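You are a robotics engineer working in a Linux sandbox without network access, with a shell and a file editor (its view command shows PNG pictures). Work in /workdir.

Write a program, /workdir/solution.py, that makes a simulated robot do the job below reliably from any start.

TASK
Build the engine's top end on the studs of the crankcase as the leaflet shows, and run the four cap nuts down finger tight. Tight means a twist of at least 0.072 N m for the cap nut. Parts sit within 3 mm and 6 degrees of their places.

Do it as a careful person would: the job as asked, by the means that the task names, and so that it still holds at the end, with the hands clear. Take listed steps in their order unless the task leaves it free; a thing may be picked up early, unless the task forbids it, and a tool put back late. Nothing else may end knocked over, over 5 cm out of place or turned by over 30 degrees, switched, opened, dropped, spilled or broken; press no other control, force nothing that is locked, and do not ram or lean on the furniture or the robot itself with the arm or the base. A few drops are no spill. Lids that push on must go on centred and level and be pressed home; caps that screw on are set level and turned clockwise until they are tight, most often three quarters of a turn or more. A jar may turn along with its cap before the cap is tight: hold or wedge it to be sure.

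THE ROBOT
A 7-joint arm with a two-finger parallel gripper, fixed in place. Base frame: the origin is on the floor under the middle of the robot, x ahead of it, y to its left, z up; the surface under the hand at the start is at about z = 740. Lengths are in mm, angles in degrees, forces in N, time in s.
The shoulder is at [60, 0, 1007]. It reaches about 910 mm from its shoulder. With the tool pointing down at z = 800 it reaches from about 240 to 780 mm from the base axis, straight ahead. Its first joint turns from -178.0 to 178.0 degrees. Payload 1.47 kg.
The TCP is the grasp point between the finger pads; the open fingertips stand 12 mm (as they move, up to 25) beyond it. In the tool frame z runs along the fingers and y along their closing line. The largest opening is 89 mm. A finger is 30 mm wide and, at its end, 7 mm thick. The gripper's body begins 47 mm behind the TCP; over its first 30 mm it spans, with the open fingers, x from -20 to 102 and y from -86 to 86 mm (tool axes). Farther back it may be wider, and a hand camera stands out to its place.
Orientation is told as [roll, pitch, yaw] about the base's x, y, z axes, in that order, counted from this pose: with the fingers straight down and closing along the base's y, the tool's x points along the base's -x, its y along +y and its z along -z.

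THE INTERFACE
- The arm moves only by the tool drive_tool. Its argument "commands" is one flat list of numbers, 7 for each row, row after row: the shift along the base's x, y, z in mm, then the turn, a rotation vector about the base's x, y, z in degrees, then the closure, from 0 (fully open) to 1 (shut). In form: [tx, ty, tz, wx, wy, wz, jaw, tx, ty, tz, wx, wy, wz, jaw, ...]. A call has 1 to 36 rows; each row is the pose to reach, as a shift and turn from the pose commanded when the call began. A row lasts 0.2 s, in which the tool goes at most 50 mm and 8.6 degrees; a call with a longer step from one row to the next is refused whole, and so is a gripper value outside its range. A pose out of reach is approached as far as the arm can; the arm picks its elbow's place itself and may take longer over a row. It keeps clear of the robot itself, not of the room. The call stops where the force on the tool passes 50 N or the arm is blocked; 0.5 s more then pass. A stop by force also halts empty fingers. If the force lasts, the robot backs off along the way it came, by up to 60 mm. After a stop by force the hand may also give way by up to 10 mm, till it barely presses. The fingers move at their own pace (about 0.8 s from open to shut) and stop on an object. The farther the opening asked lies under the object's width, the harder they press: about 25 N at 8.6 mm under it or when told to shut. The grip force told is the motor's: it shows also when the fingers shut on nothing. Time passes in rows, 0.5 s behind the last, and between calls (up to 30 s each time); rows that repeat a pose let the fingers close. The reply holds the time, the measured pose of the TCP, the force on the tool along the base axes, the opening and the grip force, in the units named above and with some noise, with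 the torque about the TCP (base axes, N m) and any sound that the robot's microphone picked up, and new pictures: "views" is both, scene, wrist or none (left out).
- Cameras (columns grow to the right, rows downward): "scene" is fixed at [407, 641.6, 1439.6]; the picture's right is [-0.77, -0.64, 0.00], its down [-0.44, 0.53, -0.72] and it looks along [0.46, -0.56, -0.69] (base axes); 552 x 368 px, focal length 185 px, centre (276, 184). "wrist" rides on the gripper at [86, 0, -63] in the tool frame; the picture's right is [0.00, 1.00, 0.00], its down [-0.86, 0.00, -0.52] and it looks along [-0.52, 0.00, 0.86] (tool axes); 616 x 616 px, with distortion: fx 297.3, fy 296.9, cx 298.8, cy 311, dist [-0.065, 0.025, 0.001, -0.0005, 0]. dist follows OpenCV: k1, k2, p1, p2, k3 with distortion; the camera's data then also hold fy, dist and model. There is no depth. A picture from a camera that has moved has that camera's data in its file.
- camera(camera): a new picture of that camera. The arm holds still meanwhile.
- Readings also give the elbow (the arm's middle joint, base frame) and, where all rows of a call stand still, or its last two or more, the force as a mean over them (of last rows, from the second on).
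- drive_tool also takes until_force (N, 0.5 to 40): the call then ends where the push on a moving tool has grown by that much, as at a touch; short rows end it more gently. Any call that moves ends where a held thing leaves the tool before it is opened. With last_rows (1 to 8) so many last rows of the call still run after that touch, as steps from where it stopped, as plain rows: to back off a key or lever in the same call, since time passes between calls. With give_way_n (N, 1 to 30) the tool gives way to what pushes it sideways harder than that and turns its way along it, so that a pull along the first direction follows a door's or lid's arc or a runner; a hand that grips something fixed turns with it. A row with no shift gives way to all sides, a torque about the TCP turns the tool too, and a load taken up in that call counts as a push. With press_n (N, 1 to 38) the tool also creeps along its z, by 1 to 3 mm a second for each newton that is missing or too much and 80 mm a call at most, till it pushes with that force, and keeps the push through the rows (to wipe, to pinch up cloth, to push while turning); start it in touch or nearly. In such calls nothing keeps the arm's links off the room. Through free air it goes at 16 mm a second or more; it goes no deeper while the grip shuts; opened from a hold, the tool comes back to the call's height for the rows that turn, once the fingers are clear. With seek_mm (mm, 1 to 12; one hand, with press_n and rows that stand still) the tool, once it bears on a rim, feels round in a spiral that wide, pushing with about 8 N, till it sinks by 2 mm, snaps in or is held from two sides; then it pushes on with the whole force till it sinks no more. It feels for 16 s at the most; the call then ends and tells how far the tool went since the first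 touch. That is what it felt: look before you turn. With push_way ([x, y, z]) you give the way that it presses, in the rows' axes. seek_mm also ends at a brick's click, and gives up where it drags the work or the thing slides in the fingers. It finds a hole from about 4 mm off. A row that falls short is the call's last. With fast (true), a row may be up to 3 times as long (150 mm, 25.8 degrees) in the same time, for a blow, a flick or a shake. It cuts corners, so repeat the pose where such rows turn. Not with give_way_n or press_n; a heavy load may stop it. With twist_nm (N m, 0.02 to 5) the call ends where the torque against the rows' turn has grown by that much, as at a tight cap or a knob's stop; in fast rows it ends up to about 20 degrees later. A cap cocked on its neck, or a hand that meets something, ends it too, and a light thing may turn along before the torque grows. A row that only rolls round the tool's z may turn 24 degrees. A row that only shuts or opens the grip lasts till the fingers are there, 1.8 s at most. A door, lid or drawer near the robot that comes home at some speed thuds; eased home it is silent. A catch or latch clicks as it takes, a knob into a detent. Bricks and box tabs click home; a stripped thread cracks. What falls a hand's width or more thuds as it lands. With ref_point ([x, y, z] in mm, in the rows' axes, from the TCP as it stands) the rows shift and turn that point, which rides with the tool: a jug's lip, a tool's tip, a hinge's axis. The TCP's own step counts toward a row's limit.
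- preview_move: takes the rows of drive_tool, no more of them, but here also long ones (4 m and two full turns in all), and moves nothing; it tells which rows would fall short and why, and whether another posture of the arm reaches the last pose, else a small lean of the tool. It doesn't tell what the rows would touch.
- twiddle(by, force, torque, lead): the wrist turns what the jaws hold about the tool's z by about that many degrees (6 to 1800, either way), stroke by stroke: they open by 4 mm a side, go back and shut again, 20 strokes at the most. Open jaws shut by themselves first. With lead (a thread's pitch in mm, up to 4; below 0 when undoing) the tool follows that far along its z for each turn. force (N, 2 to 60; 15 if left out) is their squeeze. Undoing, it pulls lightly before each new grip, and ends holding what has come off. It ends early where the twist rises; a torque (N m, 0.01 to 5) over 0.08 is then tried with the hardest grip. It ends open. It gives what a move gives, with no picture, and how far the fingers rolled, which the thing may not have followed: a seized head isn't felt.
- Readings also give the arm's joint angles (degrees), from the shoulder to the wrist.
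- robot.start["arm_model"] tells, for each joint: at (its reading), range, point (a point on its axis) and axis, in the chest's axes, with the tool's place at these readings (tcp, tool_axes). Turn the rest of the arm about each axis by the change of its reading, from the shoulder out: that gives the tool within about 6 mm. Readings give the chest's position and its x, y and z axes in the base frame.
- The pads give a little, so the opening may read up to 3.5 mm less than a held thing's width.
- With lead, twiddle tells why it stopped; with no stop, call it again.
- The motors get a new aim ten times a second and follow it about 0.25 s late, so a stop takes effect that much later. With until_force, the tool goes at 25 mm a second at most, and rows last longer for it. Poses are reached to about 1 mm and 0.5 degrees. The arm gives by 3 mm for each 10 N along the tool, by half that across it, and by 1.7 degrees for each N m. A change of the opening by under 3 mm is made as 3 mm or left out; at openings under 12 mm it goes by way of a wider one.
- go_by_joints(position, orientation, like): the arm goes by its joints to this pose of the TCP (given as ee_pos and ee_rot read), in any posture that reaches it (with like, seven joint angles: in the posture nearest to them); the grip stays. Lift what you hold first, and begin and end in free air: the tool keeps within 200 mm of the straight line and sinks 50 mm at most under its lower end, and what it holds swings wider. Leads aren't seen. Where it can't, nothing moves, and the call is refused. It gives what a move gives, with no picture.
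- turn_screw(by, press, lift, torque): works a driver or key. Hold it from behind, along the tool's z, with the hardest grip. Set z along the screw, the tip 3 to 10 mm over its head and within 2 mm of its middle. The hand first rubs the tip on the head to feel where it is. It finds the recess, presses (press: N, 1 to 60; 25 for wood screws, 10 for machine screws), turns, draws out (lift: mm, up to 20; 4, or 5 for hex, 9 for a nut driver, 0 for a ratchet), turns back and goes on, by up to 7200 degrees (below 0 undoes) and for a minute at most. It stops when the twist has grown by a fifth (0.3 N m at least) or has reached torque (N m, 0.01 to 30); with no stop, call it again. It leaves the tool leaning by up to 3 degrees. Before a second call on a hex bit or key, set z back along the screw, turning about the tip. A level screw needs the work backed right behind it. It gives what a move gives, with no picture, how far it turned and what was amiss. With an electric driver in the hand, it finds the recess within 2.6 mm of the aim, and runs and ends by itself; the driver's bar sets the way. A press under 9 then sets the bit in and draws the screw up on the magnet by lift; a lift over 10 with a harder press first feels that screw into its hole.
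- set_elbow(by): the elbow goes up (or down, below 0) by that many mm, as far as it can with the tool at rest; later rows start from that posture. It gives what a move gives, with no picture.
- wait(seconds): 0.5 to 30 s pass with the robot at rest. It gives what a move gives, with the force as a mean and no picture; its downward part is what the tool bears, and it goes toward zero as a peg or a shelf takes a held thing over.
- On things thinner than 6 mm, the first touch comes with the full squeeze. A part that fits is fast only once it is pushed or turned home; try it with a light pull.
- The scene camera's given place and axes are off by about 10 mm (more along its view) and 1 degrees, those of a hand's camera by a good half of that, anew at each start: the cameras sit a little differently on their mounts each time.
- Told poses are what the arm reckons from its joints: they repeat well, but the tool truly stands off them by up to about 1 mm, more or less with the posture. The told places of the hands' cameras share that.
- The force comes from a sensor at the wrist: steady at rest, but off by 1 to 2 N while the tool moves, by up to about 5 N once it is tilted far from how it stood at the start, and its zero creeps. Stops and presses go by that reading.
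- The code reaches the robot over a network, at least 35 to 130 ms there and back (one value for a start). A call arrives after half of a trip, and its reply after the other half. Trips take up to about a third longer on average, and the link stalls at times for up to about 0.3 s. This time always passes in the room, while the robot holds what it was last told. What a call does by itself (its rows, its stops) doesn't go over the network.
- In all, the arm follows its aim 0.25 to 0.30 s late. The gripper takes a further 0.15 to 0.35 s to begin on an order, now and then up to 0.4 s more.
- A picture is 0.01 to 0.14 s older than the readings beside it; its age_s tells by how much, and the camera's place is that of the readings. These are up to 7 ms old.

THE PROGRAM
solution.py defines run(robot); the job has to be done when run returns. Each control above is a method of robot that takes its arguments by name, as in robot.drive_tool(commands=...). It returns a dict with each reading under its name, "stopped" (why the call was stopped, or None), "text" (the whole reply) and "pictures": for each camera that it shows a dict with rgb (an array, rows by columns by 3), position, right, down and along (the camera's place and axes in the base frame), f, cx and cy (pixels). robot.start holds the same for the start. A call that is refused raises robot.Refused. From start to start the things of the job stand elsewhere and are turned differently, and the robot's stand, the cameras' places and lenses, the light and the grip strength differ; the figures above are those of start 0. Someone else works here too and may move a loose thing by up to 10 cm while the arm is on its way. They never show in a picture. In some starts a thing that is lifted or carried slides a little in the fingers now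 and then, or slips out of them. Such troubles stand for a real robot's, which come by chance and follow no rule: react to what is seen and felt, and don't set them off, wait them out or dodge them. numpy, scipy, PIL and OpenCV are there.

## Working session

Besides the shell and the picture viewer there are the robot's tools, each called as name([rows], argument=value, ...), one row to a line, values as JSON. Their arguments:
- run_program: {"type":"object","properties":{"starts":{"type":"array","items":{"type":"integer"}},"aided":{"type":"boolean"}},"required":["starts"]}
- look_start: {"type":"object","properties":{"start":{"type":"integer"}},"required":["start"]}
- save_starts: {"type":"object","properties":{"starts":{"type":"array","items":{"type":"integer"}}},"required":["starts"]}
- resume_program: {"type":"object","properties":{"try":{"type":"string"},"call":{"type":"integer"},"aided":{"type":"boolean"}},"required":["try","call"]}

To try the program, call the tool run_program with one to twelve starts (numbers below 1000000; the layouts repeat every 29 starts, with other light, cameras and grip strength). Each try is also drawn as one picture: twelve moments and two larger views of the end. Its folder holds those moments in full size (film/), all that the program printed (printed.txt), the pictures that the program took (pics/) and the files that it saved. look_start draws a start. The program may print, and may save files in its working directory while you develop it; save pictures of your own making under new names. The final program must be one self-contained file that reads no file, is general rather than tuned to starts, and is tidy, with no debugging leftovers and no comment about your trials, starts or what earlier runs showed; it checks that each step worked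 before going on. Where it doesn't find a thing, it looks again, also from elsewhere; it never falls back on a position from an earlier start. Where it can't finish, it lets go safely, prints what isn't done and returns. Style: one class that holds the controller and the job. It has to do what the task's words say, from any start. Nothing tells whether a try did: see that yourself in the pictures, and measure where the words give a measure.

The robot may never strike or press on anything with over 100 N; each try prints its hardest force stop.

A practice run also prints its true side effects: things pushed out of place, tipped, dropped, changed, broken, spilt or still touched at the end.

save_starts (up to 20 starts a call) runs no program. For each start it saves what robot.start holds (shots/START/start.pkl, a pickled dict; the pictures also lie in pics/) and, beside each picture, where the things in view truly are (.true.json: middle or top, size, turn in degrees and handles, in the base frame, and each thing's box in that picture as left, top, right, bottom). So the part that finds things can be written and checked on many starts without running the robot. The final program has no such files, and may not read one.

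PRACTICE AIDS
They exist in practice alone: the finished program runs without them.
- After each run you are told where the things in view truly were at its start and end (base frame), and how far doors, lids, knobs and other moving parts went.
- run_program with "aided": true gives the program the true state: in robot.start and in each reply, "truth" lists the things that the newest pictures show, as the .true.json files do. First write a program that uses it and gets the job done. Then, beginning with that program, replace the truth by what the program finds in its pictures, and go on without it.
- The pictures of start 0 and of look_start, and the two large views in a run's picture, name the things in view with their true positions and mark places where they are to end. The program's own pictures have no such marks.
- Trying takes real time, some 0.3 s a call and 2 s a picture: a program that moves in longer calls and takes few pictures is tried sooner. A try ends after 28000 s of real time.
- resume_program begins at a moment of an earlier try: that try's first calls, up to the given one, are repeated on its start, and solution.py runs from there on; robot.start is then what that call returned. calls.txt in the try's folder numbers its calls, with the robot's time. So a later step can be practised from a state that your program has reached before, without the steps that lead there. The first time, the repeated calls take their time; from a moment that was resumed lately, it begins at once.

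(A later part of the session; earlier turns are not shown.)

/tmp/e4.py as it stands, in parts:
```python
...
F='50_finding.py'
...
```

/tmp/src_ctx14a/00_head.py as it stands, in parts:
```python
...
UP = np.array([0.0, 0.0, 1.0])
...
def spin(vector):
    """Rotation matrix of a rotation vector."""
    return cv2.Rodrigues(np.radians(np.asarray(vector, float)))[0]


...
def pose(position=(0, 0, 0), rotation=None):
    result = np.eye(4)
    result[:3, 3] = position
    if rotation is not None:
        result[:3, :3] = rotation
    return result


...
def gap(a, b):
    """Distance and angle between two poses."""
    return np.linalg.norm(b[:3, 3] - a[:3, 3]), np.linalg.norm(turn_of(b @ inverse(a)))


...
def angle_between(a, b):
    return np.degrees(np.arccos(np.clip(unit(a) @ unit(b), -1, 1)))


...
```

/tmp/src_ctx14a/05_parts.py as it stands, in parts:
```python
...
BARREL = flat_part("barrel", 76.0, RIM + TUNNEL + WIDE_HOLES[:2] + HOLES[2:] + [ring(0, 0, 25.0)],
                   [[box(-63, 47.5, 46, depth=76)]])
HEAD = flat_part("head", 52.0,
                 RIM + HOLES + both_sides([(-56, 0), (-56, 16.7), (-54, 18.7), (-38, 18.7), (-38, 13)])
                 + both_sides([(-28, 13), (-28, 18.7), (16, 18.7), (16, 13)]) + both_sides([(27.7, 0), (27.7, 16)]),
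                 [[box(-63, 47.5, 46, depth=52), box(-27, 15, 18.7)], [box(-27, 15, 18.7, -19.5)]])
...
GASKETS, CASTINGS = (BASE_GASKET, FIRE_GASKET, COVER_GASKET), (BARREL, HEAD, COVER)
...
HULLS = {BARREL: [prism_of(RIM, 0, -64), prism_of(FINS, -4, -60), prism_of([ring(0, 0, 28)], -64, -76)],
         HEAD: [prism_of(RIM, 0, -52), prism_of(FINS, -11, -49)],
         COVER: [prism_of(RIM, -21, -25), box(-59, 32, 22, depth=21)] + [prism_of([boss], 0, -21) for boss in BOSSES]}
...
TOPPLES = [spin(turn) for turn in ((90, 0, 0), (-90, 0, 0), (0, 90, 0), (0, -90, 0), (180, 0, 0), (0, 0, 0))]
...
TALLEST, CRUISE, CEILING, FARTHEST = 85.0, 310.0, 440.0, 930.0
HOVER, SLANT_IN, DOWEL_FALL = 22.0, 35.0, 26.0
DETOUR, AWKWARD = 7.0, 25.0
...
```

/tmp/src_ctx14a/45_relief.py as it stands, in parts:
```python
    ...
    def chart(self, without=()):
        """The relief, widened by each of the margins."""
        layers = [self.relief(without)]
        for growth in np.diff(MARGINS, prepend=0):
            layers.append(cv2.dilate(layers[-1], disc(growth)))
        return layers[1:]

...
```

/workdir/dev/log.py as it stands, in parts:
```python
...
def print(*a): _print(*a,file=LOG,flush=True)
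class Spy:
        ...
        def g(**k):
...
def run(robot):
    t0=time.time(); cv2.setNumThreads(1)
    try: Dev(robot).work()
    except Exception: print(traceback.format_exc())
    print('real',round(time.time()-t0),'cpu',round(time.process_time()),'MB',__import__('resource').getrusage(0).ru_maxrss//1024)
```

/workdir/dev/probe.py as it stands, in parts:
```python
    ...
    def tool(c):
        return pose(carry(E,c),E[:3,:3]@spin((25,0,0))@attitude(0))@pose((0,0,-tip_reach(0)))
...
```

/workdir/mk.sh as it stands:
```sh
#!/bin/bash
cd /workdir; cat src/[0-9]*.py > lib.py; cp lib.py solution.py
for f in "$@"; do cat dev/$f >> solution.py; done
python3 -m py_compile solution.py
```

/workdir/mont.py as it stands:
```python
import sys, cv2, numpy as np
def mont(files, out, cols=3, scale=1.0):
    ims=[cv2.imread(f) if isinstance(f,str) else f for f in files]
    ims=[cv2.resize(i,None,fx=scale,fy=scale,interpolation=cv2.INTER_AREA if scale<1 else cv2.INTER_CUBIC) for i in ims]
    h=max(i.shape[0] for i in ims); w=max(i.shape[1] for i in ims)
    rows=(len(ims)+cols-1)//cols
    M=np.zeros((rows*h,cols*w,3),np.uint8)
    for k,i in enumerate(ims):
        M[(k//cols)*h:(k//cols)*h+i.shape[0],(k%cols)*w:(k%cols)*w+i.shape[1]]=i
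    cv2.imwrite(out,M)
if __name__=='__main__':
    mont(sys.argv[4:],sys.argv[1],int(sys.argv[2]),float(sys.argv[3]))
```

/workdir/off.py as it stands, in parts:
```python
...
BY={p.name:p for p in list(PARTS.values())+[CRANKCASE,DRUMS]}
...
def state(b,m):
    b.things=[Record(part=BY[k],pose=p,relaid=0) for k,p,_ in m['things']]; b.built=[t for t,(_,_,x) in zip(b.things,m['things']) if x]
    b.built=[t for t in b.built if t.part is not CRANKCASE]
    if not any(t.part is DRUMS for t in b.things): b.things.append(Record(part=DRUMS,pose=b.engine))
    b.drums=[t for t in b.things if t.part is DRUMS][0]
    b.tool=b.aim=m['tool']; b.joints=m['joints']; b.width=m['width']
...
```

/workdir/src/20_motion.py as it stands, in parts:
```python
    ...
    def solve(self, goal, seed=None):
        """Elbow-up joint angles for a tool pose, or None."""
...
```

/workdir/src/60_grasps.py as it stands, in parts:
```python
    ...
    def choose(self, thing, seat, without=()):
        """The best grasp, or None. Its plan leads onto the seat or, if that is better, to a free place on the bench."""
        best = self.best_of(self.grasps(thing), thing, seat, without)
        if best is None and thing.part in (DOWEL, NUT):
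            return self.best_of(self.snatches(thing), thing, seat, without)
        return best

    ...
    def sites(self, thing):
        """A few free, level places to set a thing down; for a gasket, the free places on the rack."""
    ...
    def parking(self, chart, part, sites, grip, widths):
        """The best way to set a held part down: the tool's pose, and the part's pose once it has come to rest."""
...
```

```bash
cd /workdir && cat dev/log.py sm.sh par.sh; cat /tmp/t2.py | head -50; cat off.py
```

```text
import pickle, time, traceback, json, os, sys
T0=time.time()
LOG=open("log.txt","w")
_print=print
np.set_printoptions(precision=1,suppress=True,linewidth=200)
def print(*a): _print(*a,file=LOG,flush=True)
class Spy:
    def __init__(s,robot): s.r=robot; s.start=robot.start; s.Refused=robot.Refused; s.n=0; s.calls=open('moves.txt','w')
    def __getattr__(s,name):
        f=getattr(s.r,name)
        def g(**k):
            s.n+=1; r=f(**k); o={a:b for a,b in k.items() if a!='commands'}
            _print(s.n,name,len(k.get('commands',[]))//7,o,'t',r.get('t'),r.get('ee_pos'),r.get('ee_rot'),'F',r.get('mean force',r.get('wrist_force')),'w',r.get('gripper_width'),r.get('gripper_force'),'q',r.get('joint angles'),file=s.calls,flush=True)
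            snd=[(a,b) for a,b in r.items() if 'sound' in a and b]
            if r.get('stopped') or snd or 'seek_mm' in k or name=='twiddle':
                extra={a:b for a,b in r.items() if a not in ('t','ee_pos','ee_rot','wrist_force','ft_torque','gripper_width','gripper_force','joint angles','elbow','text','pictures','truth','stopped','mean force') and not a.startswith('chest')}
                print('      #%d %s z%.1f F%s w%.1f'%(s.n,name[:5],r['ee_pos'][2],r['wrist_force'],r['gripper_width']),str(r.get('stopped'))[:150],extra or '')
                _print(r['text'],file=s.calls,flush=True)
            return r
        return g
TRUE={BASE_GASKET:('base gasket',12.4),FIRE_GASKET:('fire ring gasket',12.4),COVER_GASKET:('cover gasket',12.4),BARREL:('new cylinder barrel',7.9),HEAD:('new cylinder head',7.9),COVER:('finned cam cover',12.4),DOWEL:('hollow dowel',0),NUT:('cap nut',0),CAMSHAFT:('new camshaft',0),BLOCK:('dowel block',0),RACK:('gasket rest',0)}
class Dev(TopEndBuilder):
    tag=''
    def __init__(s,robot):
        s.meta=[]; s.truth=[]
        super().__init__(Spy(robot))
    def say(s,*a): print('%4.0f'%s.reply['t'],*a)
    def snap(s):
        v=super().snap(); s.truth=s.reply.get('truth') or []; v.n=s.robot.n
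        s.meta.append(dict(n=s.robot.n,tag=s.tag,told=v.told,tool=v.tool,width=v.width,lens=v.lens,dist=v.dist,truth=s.truth,joints=s.joints,
             held=s.held and (s.held.thing.part.name,s.held.grip),things=[(t.part.name,t.pose,t in s.built) for t in s.things],info=getattr(s,'info',None)))
        s.dump(); return v
    def dump(s):
        pickle.dump(dict(meta=s.meta,mount=s.mount,told_axes=s.told_axes,area=s.area,engine=s.engine,start={k:v for k,v in s.robot.start.items() if k!='pictures'}),open('meta.pk','wb'))
    def err(s,part,F):
        if part not in TRUE: return ''
        name,off=TRUE[part]; c=s.middle(part,F) if part.profile is not None else carry(F,(-off,0,-part.height/2))
        T=[t for t in s.truth if t['name']==name]
        if not T: return ''
        t=min(T,key=lambda t:np.linalg.norm(c-t['centre']))
        return 'true-est %s tilt %s/%.0f'%(s.engine[:3,:3].T@(t['centre']-c),t.get('tilt'),angle_between(F[:3,2],UP))+(' yaw %.1f'%wrap(t['yaw']-heading(F[:3,0] if part.profile is None else F[:3,2])) if part not in(DOWEL,NUT) else '')
    def where(s,t): return '%s %s r%.0f'%(t.part.name,np.round(carry(inverse(s.area),t.pose[:3,3])).astype(int).tolist(),np.linalg.norm((t.pose[:3,3]-s.shoulder)[:2]))
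    def survey(s):
        s.tag='survey'; super().survey(); s.say('engine',s.engine[:3,3],round(heading(s.engine[:3,0]),2)); return True
    def calibrate(s,V):
        n=super().calibrate(V); s.say('cal',n); return n
    def take_stock(s,V):
        super().take_stock(V); s.say('stock',' '.join('%s%.2f'%(t.part.name[0]+t.part.name[-1],t.score) for t in s.things if t not in s.built and hasattr(t,'score')))
        pickle.dump((s.ground,s.bench_top),open('ground.pk','wb'))
    def scan(s):
        s.tag='scan'; return super().scan()
    def detect_toppled(s,V,p,z,count=1,anew=None):
        s.fits=[]; f=super().detect_toppled(V,p,z,count,anew)
        if f: s.say('  TOPPLED',p.name,'%.3f'%f[0].score,f[0].pose[2,:3].round(2),s.err(p,f[0].pose))
        return f
    def locate(s,t):
        s.tag='locate'; s.info=(t.part.name,t.pose); old=t.pose; super().locate(t); s.say('  locate',s.where(t),'moved %.1f'%gap(old,t.pose)[0],s.err(t.part,t.pose))
    def take(s,t,g):
        s.tag='confirm'; s.info=(t.part.name,t.pose)
        s.say('  take',t.part.name,'lean %.0f roll %.0f open %.0f cost %.1f'%(-np.degrees(np.arcsin(g.tool[2,0])),np.degrees(np.arcsin(g.tool[2,1])),g.opening,g.cost),'seat' if g.seats else 'PARK','TUCKED' if abs(g.start[2,3]-g.tool[2,3]-25)>.01 else '')
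        super().take(t,g); s.say('  held w%.1f'%s.width)
    def weigh(s,V,p,g,r):
        t=super().weigh(V,p,g,r)
        if s.tag=='confirm': s.say('  confirm %.2f'%t.score,s.middle(p,t.pose)-s.middle(p,g),s.err(p,g))
        return t
    def find_fitted(s,V,p,seat):
        sc,F=super().find_fitted(V,p,seat); s.say('  fitted %.2f'%sc,s.engine[:3,:3].T@(s.middle(p,F)-s.middle(p,seat)),'tilt %.1f'%angle_between(F[:3,2],seat[:3,2])); return sc,F
    def dragging(s,t):
        T,d=super().dragging(t); s.say('  DRAG',s.where(t),d,T[2,:2]); return T,d
    def shut_in(s,t):
        r=super().shut_in(t)
        if r: s.say('shut in',s.where(t))
        return r
    def swing(s,g,q):
        r=super().swing(g,q)
        if not r: s.say('  swing refused')
        return r
    def inspect(s):
        s.tag='inspect'; g=s.held.grip; p=s.held.thing.part
        if p.profile is not None and s.width<40: s.snap()
        super().inspect(); h=s.held.grip
        s.say('  inspect',h[:3,3]-g[:3,3],turn_of(h@inverse(g)),s.err(p,s.tool@h))
    def lower(s,e,h):
        super().lower(e,h); s.say('  lowered to %+.1f'%(s.tool[2,3]-h),s.force)
    def put_down(s):
        t=s.held.thing; super().put_down(); s.say('  parked',s.where(t))
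    def examine(s,p,seat):
        s.tag='sits'; s.info=(p.name,seat); r=super().examine(p,seat); s.say('  examined',None if r is None else s.sits(Record(part=p,pose=r),seat),s.err(p,seat)); return r
    def rub(s,rows,press,*a,**k):
        p=carry(inverse(s.engine),s.tool[:3,3]); super().rub(rows,press,*a,**k); s.say('  rubbed',p,'->',carry(inverse(s.engine),s.tool[:3,3]),s.force)
    def roll_out(s,t,T,pinch,stroke):
        s.say('  ROLL',carry(inverse(s.engine),t.pose[:3,3]),carry(inverse(s.engine),T[:3,3]),np.linalg.norm(stroke).round(1)); super().roll_out(t,T,pinch,stroke)
    def shake_down(s,t,seat):
        s.say('  SHAKE'); super().shake_down(t,seat)
    def pressing(s,t,seat):
        T=super().pressing(t,seat); s.say('  pressing z %.1f lean %.0f'%(T[2,3],-np.degrees(np.arcsin(T[2,0])))); return T
    def run_down(s,h):
        super().run_down(h); s.say('  tight at %+.1f'%(s.tool[2,3]-h))
    def recheck_nuts(s):
        s.say('== recheck #%d'%s.robot.n); super().recheck_nuts()
    def install(s,p,seat):
        s.say('==',p.name,'#%d'%s.robot.n,'real %.0f'%(time.time()-T0)); super().install(p,seat)
def run(robot):
    t0=time.time(); cv2.setNumThreads(1)
    try: Dev(robot).work()
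    except Exception: print(traceback.format_exc())
    print('real',round(time.time()-t0),'cpu',round(time.process_time()),'MB',__import__('resource').getrusage(0).ru_maxrss//1024)
#!/bin/bash
for d in runs/$1*; do echo "$d: $(grep -v '^ *[0-9#]' $d/log.txt | cut -c1-70 | sed 's/; trying again//' | uniq -c | awk '{$1=$1};1' | tr '\n' '|')"; done
par () 
{ 
    ( python3 "$@" 0 1 2 3 4 5 6 7 > /tmp/o1 2>&1 & python3 "$@" 8 10 12 14 16 17 18 19 > /tmp/o2 2>&1;
    wait );
    cat /tmp/o1 /tmp/o2
}
import sys; sys.path.insert(0,'/workdir'); sys.path.insert(0,'/tmp')
from off import *
from a5 import show
ims=[]
b=run('058_start5')
L=[m for m in b.M if m['tag']=='locate']
print([(m['n'],m['info'][0]) for m in L])
def go(M,P,up=True):
    V=[getview(b,m) for m in M]; state(b,M[0]); t=[t for t in b.things if t.part is P][0]
    zone=Record(frame=flat(*t.pose[:2,3],740),half=[88,88])
    if up: print('edge',[(x.score,x.pose[:3,3]) for x in b.detect(V[:2],P,zone,anew=t)])
    f=b.detect_toppled(V,P,zone,anew=t)
    for s,F in b.fits[:12:2]: print('   ',round(s,3),carry(F,(-8,0,-P.height/2)),F[2,:3],round(heading(F[:3,2])))
    for v in V[:4]: ims.extend(show(b,v,P,f[0].pose))
B=[m for m in L if m['info'][0]=='barrel']; go(B[-2:],BARREL)
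C=[m for m in L if m['info'][0]=='cover']; go(C[2:6],COVER,False)
save('a',tile(ims,4))
import pickle,glob,sys,time,importlib
from lib import *
import lib
def _setarea(s,k,v):
    object.__setattr__(s,k,v)
    if k=='area' and v is not None: object.__setattr__(s,'to_cells',shifted(inverse(v),(*AREA,740.)))
TopEndBuilder.__setattr__=_setarea
def mkview(b,rgb,**k):
    v=b.develop(b.expose(rgb,**k)); v.rgb=rgb; return v
np.set_printoptions(precision=2,suppress=True,linewidth=200)
from mont import mont
def load(n):
    f=sorted(glob.glob('/workdir/runs/*_start%d/survey.pk'%n))[-1]
    D=pickle.load(open(f,'rb'))
    class R: start=D['start']; Refused=RuntimeError
    b=TopEndBuilder(R); b.mount=D['mount']; b.told_axes=D['told_axes']; b.V=D['V']; b.TR=D['TR']; b.E=D['E']; b.m0=D['m0']
    b.V=[mkview(b,v.rgb,lens=v.lens,dist=v.dist,told=v.told,tool=v.tool,width=v.width) for v in b.V]
    b.balance_colours(b.V[4:])
    return b
def have(): return sorted({int(f.split('start')[1].split('/')[0]) for f in glob.glob('/workdir/runs/*/survey.pk')})
def save(name,rgb): cv2.imwrite('/workdir/v/'+name+'.png',np.ascontiguousarray(rgb[:,:,::-1]))
def tile(ims,cols):
    ims=list(ims)
    h=max(i.shape[0] for i in ims); w=max(i.shape[1] for i in ims)
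    ims=[np.pad(i,((0,h-i.shape[0]),(0,w-i.shape[1]),(0,0))) for i in ims]
    while len(ims)%cols: ims.append(np.zeros_like(ims[0]))
    return np.vstack([np.hstack(ims[k:k+cols]) for k in range(0,len(ims),cols)])
def oldview(b,f):
    D=pickle.load(open(f,'rb')); p=D['pic']
    told=Rotation.from_matrix(np.array([p['right'],p['down'],p['along']]).T).as_matrix()
    tool=pose(D['ee_pos'],Rotation.from_euler('xyz',D['ee_rot'],degrees=True).as_matrix()@TOOL_DOWN)
    lens=np.array([[p['f'],0,p['cx']],[0,p['fy'],p['cy']],[0,0,1]])
    return b.develop(Record(rgb=np.ascontiguousarray(p['rgb']),lens=lens,dist=np.array(p['dist'],float),told=pose(tool[:3,3],told),tool=tool,width=D['width']))
def rect(b,v,F,hx,hy,step=.2,grid=10):
    P=b.lattice(F,hx,hy,step); im=b.sample(v.rgb,b.project(v,P),cv2.INTER_CUBIC).copy()
    if grid:
        for x in np.arange(-(hx//grid)*grid,hx,grid):
            for y in np.arange(-(hy//grid)*grid,hy,grid): cv2.circle(im,(int(round((x+hx)/step)),int(round((y+hy)/step))),2 if x or y else 4,(0,255,255),-1)
    return im[::-1]
def draw(b,v,P,im=None,col=(255,0,255),sc=1):
    im=cv2.resize(v.rgb,None,fx=sc,fy=sc,interpolation=cv2.INTER_CUBIC) if im is None else im
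    for p in b.project(v,P):
        cv2.circle(im,tuple(np.round(((p+.5)*sc-.5)*16).astype(int).tolist()),12,col,-1,cv2.LINE_AA,4)
    return im
NAMES={'base gasket':(BASE_GASKET,12.4),'fire ring gasket':(FIRE_GASKET,12.4),'cover gasket':(COVER_GASKET,12.4),'new cylinder barrel':(BARREL,7.9),'new cylinder head':(HEAD,7.9),'finned cam cover':(COVER,12.4)}
def truepose(t):
    return flat(*t['centre'][:2],t['foot_top_z'][1],t['yaw'])@pose((NAMES[t['name']][1],0,0))
class Plot:
    def __init__(s,x0,x1,y0,y1,w=500,h=400,g=.2):
        s.r=(x0,x1,y0,y1); s.im=np.full((h,w,3),255,np.uint8); s.w,s.h=w,h
        for x in np.arange(np.ceil(x0/g)*g,x1,g): a=s.p(x,y0); cv2.line(s.im,(a[0],0),(a[0],h),(220,)*3); cv2.putText(s.im,'%.1f'%x,(a[0],h-3),0,.35,(0,0,0))
        for y in np.arange(np.ceil(y0/g)*g,y1,g): a=s.p(x0,y); cv2.line(s.im,(0,a[1]),(w,a[1]),(220,)*3); cv2.putText(s.im,'%.1f'%y,(0,a[1]),0,.35,(0,0,0))
    def p(s,x,y): x0,x1,y0,y1=s.r; return int((x-x0)/(x1-x0)*s.w),int((y1-y)/(y1-y0)*s.h)
    def dots(s,X,Y,c):
        for x,y in zip(X,Y): cv2.circle(s.im,s.p(x,y),1,c,-1)
PARTS={'base gasket':BASE_GASKET,'fire ring gasket':FIRE_GASKET,'cover gasket':COVER_GASKET,'new cylinder barrel':BARREL,'new cylinder head':HEAD,'finned cam cover':COVER,'hollow dowel':DOWEL,'cap nut':NUT,'new camshaft':CAMSHAFT,'dowel block':BLOCK,'gasket rest':RACK}
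def truecentre(b,t):
    if t.part.profile is not None: return b.middle(t.part,t.pose)
    off={BARREL.name:7.9,HEAD.name:7.9,BLOCK.name:0,RACK.name:0}.get(t.part.name,12.4)
    return carry(t.pose,(-off,0,-t.part.height/2))
def compare(b,t,TR):
    c=truecentre(b,t); T=[q for q in TR if PARTS.get(q['name']) is t.part]
    if not T: return None,None
    q=min(T,key=lambda q:np.linalg.norm(q['centre']-c)); return c-q['centre'],q
BY={p.name:p for p in list(PARTS.values())+[CRANKCASE,DRUMS]}
def run(name):
    d=sorted(glob.glob('/workdir/runs/%s'%name))[-1]
    D=pickle.load(open(d+'/meta.pk','rb'))
    class R: start=D['start']; Refused=RuntimeError
    b=TopEndBuilder(R); b.mount,b.told_axes,b.area,b.engine=D['mount'],D['told_axes'],D['area'],D['engine']; b.M=D['meta']; b.dir=d
    for m,f in zip(b.M,sorted(glob.glob(d+'/pics/*_wrist.png'),key=lambda f:int(f.split('/')[-1].split('_')[0]))[1:]): m['file']=f
    b.ground,b.bench_top=pickle.load(open(d+'/ground.pk','rb'))
    b.balance_colours([getview(b,m) for m in b.M[:12]])
    return b
def getview(b,m):
    f=m['file']
    v=mkview(b,np.ascontiguousarray(cv2.imread(f)[:,:,::-1]),lens=m['lens'],dist=m['dist'],told=m['told'],tool=m['tool'],width=m['width']); v.n=m['n']; return v
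def state(b,m):
    b.things=[Record(part=BY[k],pose=p,relaid=0) for k,p,_ in m['things']]; b.built=[t for t,(_,_,x) in zip(b.things,m['things']) if x]
    b.built=[t for t in b.built if t.part is not CRANKCASE]
    if not any(t.part is DRUMS for t in b.things): b.things.append(Record(part=DRUMS,pose=b.engine))
    b.drums=[t for t in b.things if t.part is DRUMS][0]
    b.tool=b.aim=m['tool']; b.joints=m['joints']; b.width=m['width']
def crop(b,v,P,half=40,size=300):
    c=b.project(v,np.asarray(P,float)); st=v.lens[0,0]/carry(inverse(v.eye),P)[2]*2*half/size
    px=c+st*(np.moveaxis(np.mgrid[:size,:size][::-1],0,-1)-size/2)
    im=b.sample(v.rgb,px,cv2.INTER_CUBIC).copy()
    def dots(Q,col=(255,0,255)):
        for p in (b.project(v,Q)-c)/st+size/2: cv2.circle(im,tuple(np.round(p*16).astype(int).tolist()),10,col,-1,cv2.LINE_AA,4)
    return im,dots
```

```bash
cd /workdir && sed -i 's/^HOVER, SLANT_IN, DOWEL_FALL = 22.0, 35.0, 26.0/HOVER, SLANT_IN, WITHDRAWAL, DOWEL_FALL = 22.0, 35.0, 60.0, 26.0/' src/05_parts.py && ./mk.sh log.py && cat > /tmp/t5.py <<'EOF'
import sys; sys.path.insert(0,'/workdir'); sys.path.insert(0,'/tmp')
from off import *
for name in ('057_start*','058_start4','058_start5','059_start4','059_start5'):
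  for d in sorted(glob.glob('runs/'+name)):
    b=run(d[5:]); seen=[]
    for m in b.M:
        if m['tag']!='confirm' or not m['info']: continue
        P=BY[m['info'][0]]; F=m['info'][1]
        if P in CASTINGS and angle_between(F[:3,2],UP)>55 and not any(gap(F,o)[0]<1 for o in seen):
            seen.append(F); state(b,m); t=[t for t in b.things if t.part is P][0]
            t0=time.time(); g=b.choose(t,None)
            if g is None: print(d,P.name,'NONE'); continue
            pl=b.parking(b.chart([t]),P,b.sites(t),g.grip,g.widths)
            print(d,P.name,round(g.cost,1),pl.tool[:3,3],pl.tool[:3,2],b.solve(pl.tool),b.solve(pl.tool@pose(-60*UP)),round(time.time()-t0,1))
EOF
python3 /tmp/t5.py
```

```text
(no output)
```

```bash
cd /workdir && ls runs | tail -12; sed -i "s/if m\['tag'\]!='confirm' or not m\['info'\]: continue/if not m['info'] or m['tag']=='sits': continue/" /tmp/t5.py; grep -n "take\|TOPP\|parked" runs/059_start4/log.txt; cat dev/x.py
```

```text
054_start189
054_start192
054_start193
055_start185
056_start0
056_start3
057_start0
057_start7
058_start1
058_start5
059_start4
059_start5
5: 130   take barrel lean -1 roll 1 open 37 cost 7.0 PARK 
8: 177   parked barrel [180, -66, 49] r422
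def find(b,part): return next(t for t in b.things if t.part is part)
def upset(b,part,goal):
    """turn a casting to the given tilt range and drop it"""
    t=find(b,part); b.locate(t)
    def poises(p,grip):
        axis=TOOL_DOWN@grip[:3,2]; out=[]
        for turn in [spin((r,0,0)) for r in ((-87,87) if goal=='side' else (-70,70))] if goal!='end' else [spin((0,r,0)) for r in (-87,87)]:
            com=(turn@TOOL_DOWN@carry(grip,(0,0,-p.height/2)))
            tilt=angle_between(turn@axis,UP)
            if (tilt>140 if goal=='over' else com[2]<0): out.append((0,turn))
        return out
    b.poises=poises
    def let_go(frame):
        held,b.held=b.held,None
        b.set_width(held.widths[1]+(0 if goal=='over' else 5)); held.thing.pose=frame; b.things.append(held.thing)
        b.glide(shifted(b.aim,-60*b.aim[:3,2]*(1,1,goal=='over')),5,until_force=20); b.rise()
    try:
        g=b.choose(t,None); b.take(t,g); b.let_go=let_go; b.put_down()
    finally: del b.poises; b.__dict__.pop('let_go',None)
    b.say('UPSET',part.name,goal); b.fallen.add(part); b.recover()
    b.say('   seen',[b.err(part,x.pose) for x in b.things if x.part is part],[(q['centre'],q.get('tilt')) for q in b.truth if q['name']==TRUE[part][0]])
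def right(b,part):
    def step():
        t=b.select(part,None); b.locate(t)
        if not tilted(t,ASKEW): b.say('UPRIGHT',part.name); return True
        b.move(t); return False
    b.persist(step,b.recover,5)
def run(robot):
    cv2.setNumThreads(1)
    b=Dev(robot); b.survey()
    first_,second=(HEAD,BARREL) if PLAN(robot) else (BARREL,HEAD)
    for part,goals in ((first_,['side','over']),(COVER,[] if PLAN(robot) else ['side','over'])):
        try:
            for g in goals: upset(b,part,g)
            right(b,part)
        except Exception:
            print(traceback.format_exc()[-120:])
            try: b.recover()
            except Exception: break
    print('real',time.time()-T0)
def PLAN(robot):
    import glob
    return np.allclose(pickle.load(open('/workdir/runs/058_start5/meta.pk','rb'))['start']['ee_pos'],robot.start['ee_pos'],atol=.5)
```

```bash
cd /workdir && cat > /tmp/t5.py <<'EOF'
import sys; sys.path.insert(0,'/workdir'); sys.path.insert(0,'/tmp')
from off import *
for d in sys.argv[1:]:
    b=run(d)
    m=[m for m in b.M if m['tag']=='locate'][0]
    for P in (BARREL,HEAD):
      for yaw,top in ((0,0),(100,1),(200,2),(290,3)):
        state(b,m); t=[t for t in b.things if t.part is P][0]
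        R=spin(yaw*UP)@TOPPLES[top]; cl=np.vstack(HULLS[P])@R.T
        foot=np.r_[(cl.min(0)+cl.max(0))[:2]/2,cl[:,2].min()]
        site=b.sites(t)[0]
        t.pose=pose(site[:3,3]-foot,R)
        t0=time.time(); g=b.choose(t,None)
        if g is None: print(d,P.name,'NONE'); continue
        pl=b.parking(b.chart([t]),P,b.sites(t),g.grip,g.widths)
        print(d,P.name,round(g.cost,1),pl.tool[:3,3].round(),pl.tool[:3,2],b.solve(pl.tool).round(),b.solve(pl.tool@pose(-60*UP)).round(),round(time.time()-t0,1))
EOF
python3 /tmp/t5.py 059_start4 > /tmp/o1 & python3 /tmp/t5.py 059_start5 > /tmp/o2; wait; cat /tmp/o1 /tmp/o2
```

```text
059_start4 barrel 7.0 [ 478. -139.  798.] [ 0.65  0.65 -0.41] [-45.  24.   0. 135.  81.  68. 113.] [-54.  20.   0. 135.  72.  72. 116.] 0.3
059_start4 barrel 7.0 [ 482. -143.  798.] [ 0.65  0.65 -0.41] [-45.  25.   0. 134.  81.  68. -66.] [-54.  21.   0. 134.  72.  72. -64.] 0.3
059_start4 barrel 7.0 [ 481. -140.  798.] [ 0.65  0.65 -0.41] [-45.  24.   0. 134.  81.  68. -67.] [-53.  21.   0. 134.  72.  72. -64.] 0.3
059_start4 barrel 7.0 [ 479. -143.  801.] [ 0.65  0.65 -0.41] [-45.  24.   0. 134.  80.  68. -66.] [-54.  20.   0. 134.  71.  72. -63.] 0.3
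059_start4 head 7.7 [662. 153. 793.] [ 0.65 -0.65 -0.41] [ 32.  43.  -0. 102. -86.  63.  51.] [ 38.  39.  -0. 105. -81.  67.  50.] 0.2
059_start4 head 7.0 [ 556. -193.  793.] [ 0.    0.91 -0.41] [-41.  61.   0.  67.  45. 103. -53.] [-45.  70.   0.  47.  44. 113. -47.] 0.2
059_start4 head 7.0 [ 548. -210.  805.] [ 0.    0.91 -0.41] [-43.  61.   0.  65.  44. 105. -52.] [-47.  72.   0.  43.  44. 116. -46.] 0.2
059_start4 head 7.0 [ 548. -204.  804.] [ 0.    0.91 -0.41] [-43.  60.   0.  67.  44. 104. -53.] [-47.  70.   0.  46.  44. 115. -47.] 0.2
059_start5 barrel 7.0 [318. 189. 798.] [ 0.65 -0.65 -0.41] [  72.   20.   -0.  142.  -58.   75. -107.] [  80.   18.   -0.  137.  -49.   81. -110.] 0.3
059_start5 barrel 7.0 [314. 185. 798.] [ 0.65 -0.65 -0.41] [  72.   19.   -0.  143.  -57.   75. -107.] [  80.   18.   -0.  138.  -49.   81. -110.] 0.2
059_start5 barrel 7.0 [317. 186. 798.] [ 0.65 -0.65 -0.41] [  72.   19.   -0.  143.  -58.   75. -107.] [  80.   18.   -0.  138.  -49.   81. -110.] 0.2
059_start5 barrel 7.0 [314. 188. 801.] [ 0.65 -0.65 -0.41] [  72.   19.   -0.  143.  -57.   75. -107.] [  81.   18.   -0.  138.  -49.   82. -110.] 0.2
059_start5 head 7.0 [464. 174. 793.] [ 0.    0.91 -0.41] [ -4.  26.   0. 132.  77.  69. -67.] [-12.  23.   0. 132.  69.  73. -64.] 0.2
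059_start5 head 7.0 [480. 174. 793.] [ 0.    0.91 -0.41] [ -3.  28.   0. 129.  77.  69. -65.] [-12.  25.   0. 129.  69.  74. -63.] 0.2
059_start5 head 7.0 [436. 239. 805.] [ 0.65 -0.65 -0.41] [  59.   29.   -0.  124.  -67.   75. -117.] [  66.   28.   -0.  121.  -60.   80. -119.] 0.2
059_start5 head 7.0 [449. 225. 804.] [ 0.65 -0.65 -0.41] [  57.   29.   -0.  125.  -69.   74. -117.] [  64.   27.   -0.  122.  -62.   79. -119.] 0.2
```

```bash
cd /workdir && ./mk.sh log.py && cp -r src /tmp/src_run060 && df -h /workdir | tail -1; free -m
```

```text
/dev/vda        252G   11G   71G  13% /
               total        used        free      shared  buff/cache   available
Mem:            3984         402        3277          13         571        3582
Swap:              0           0           0
```

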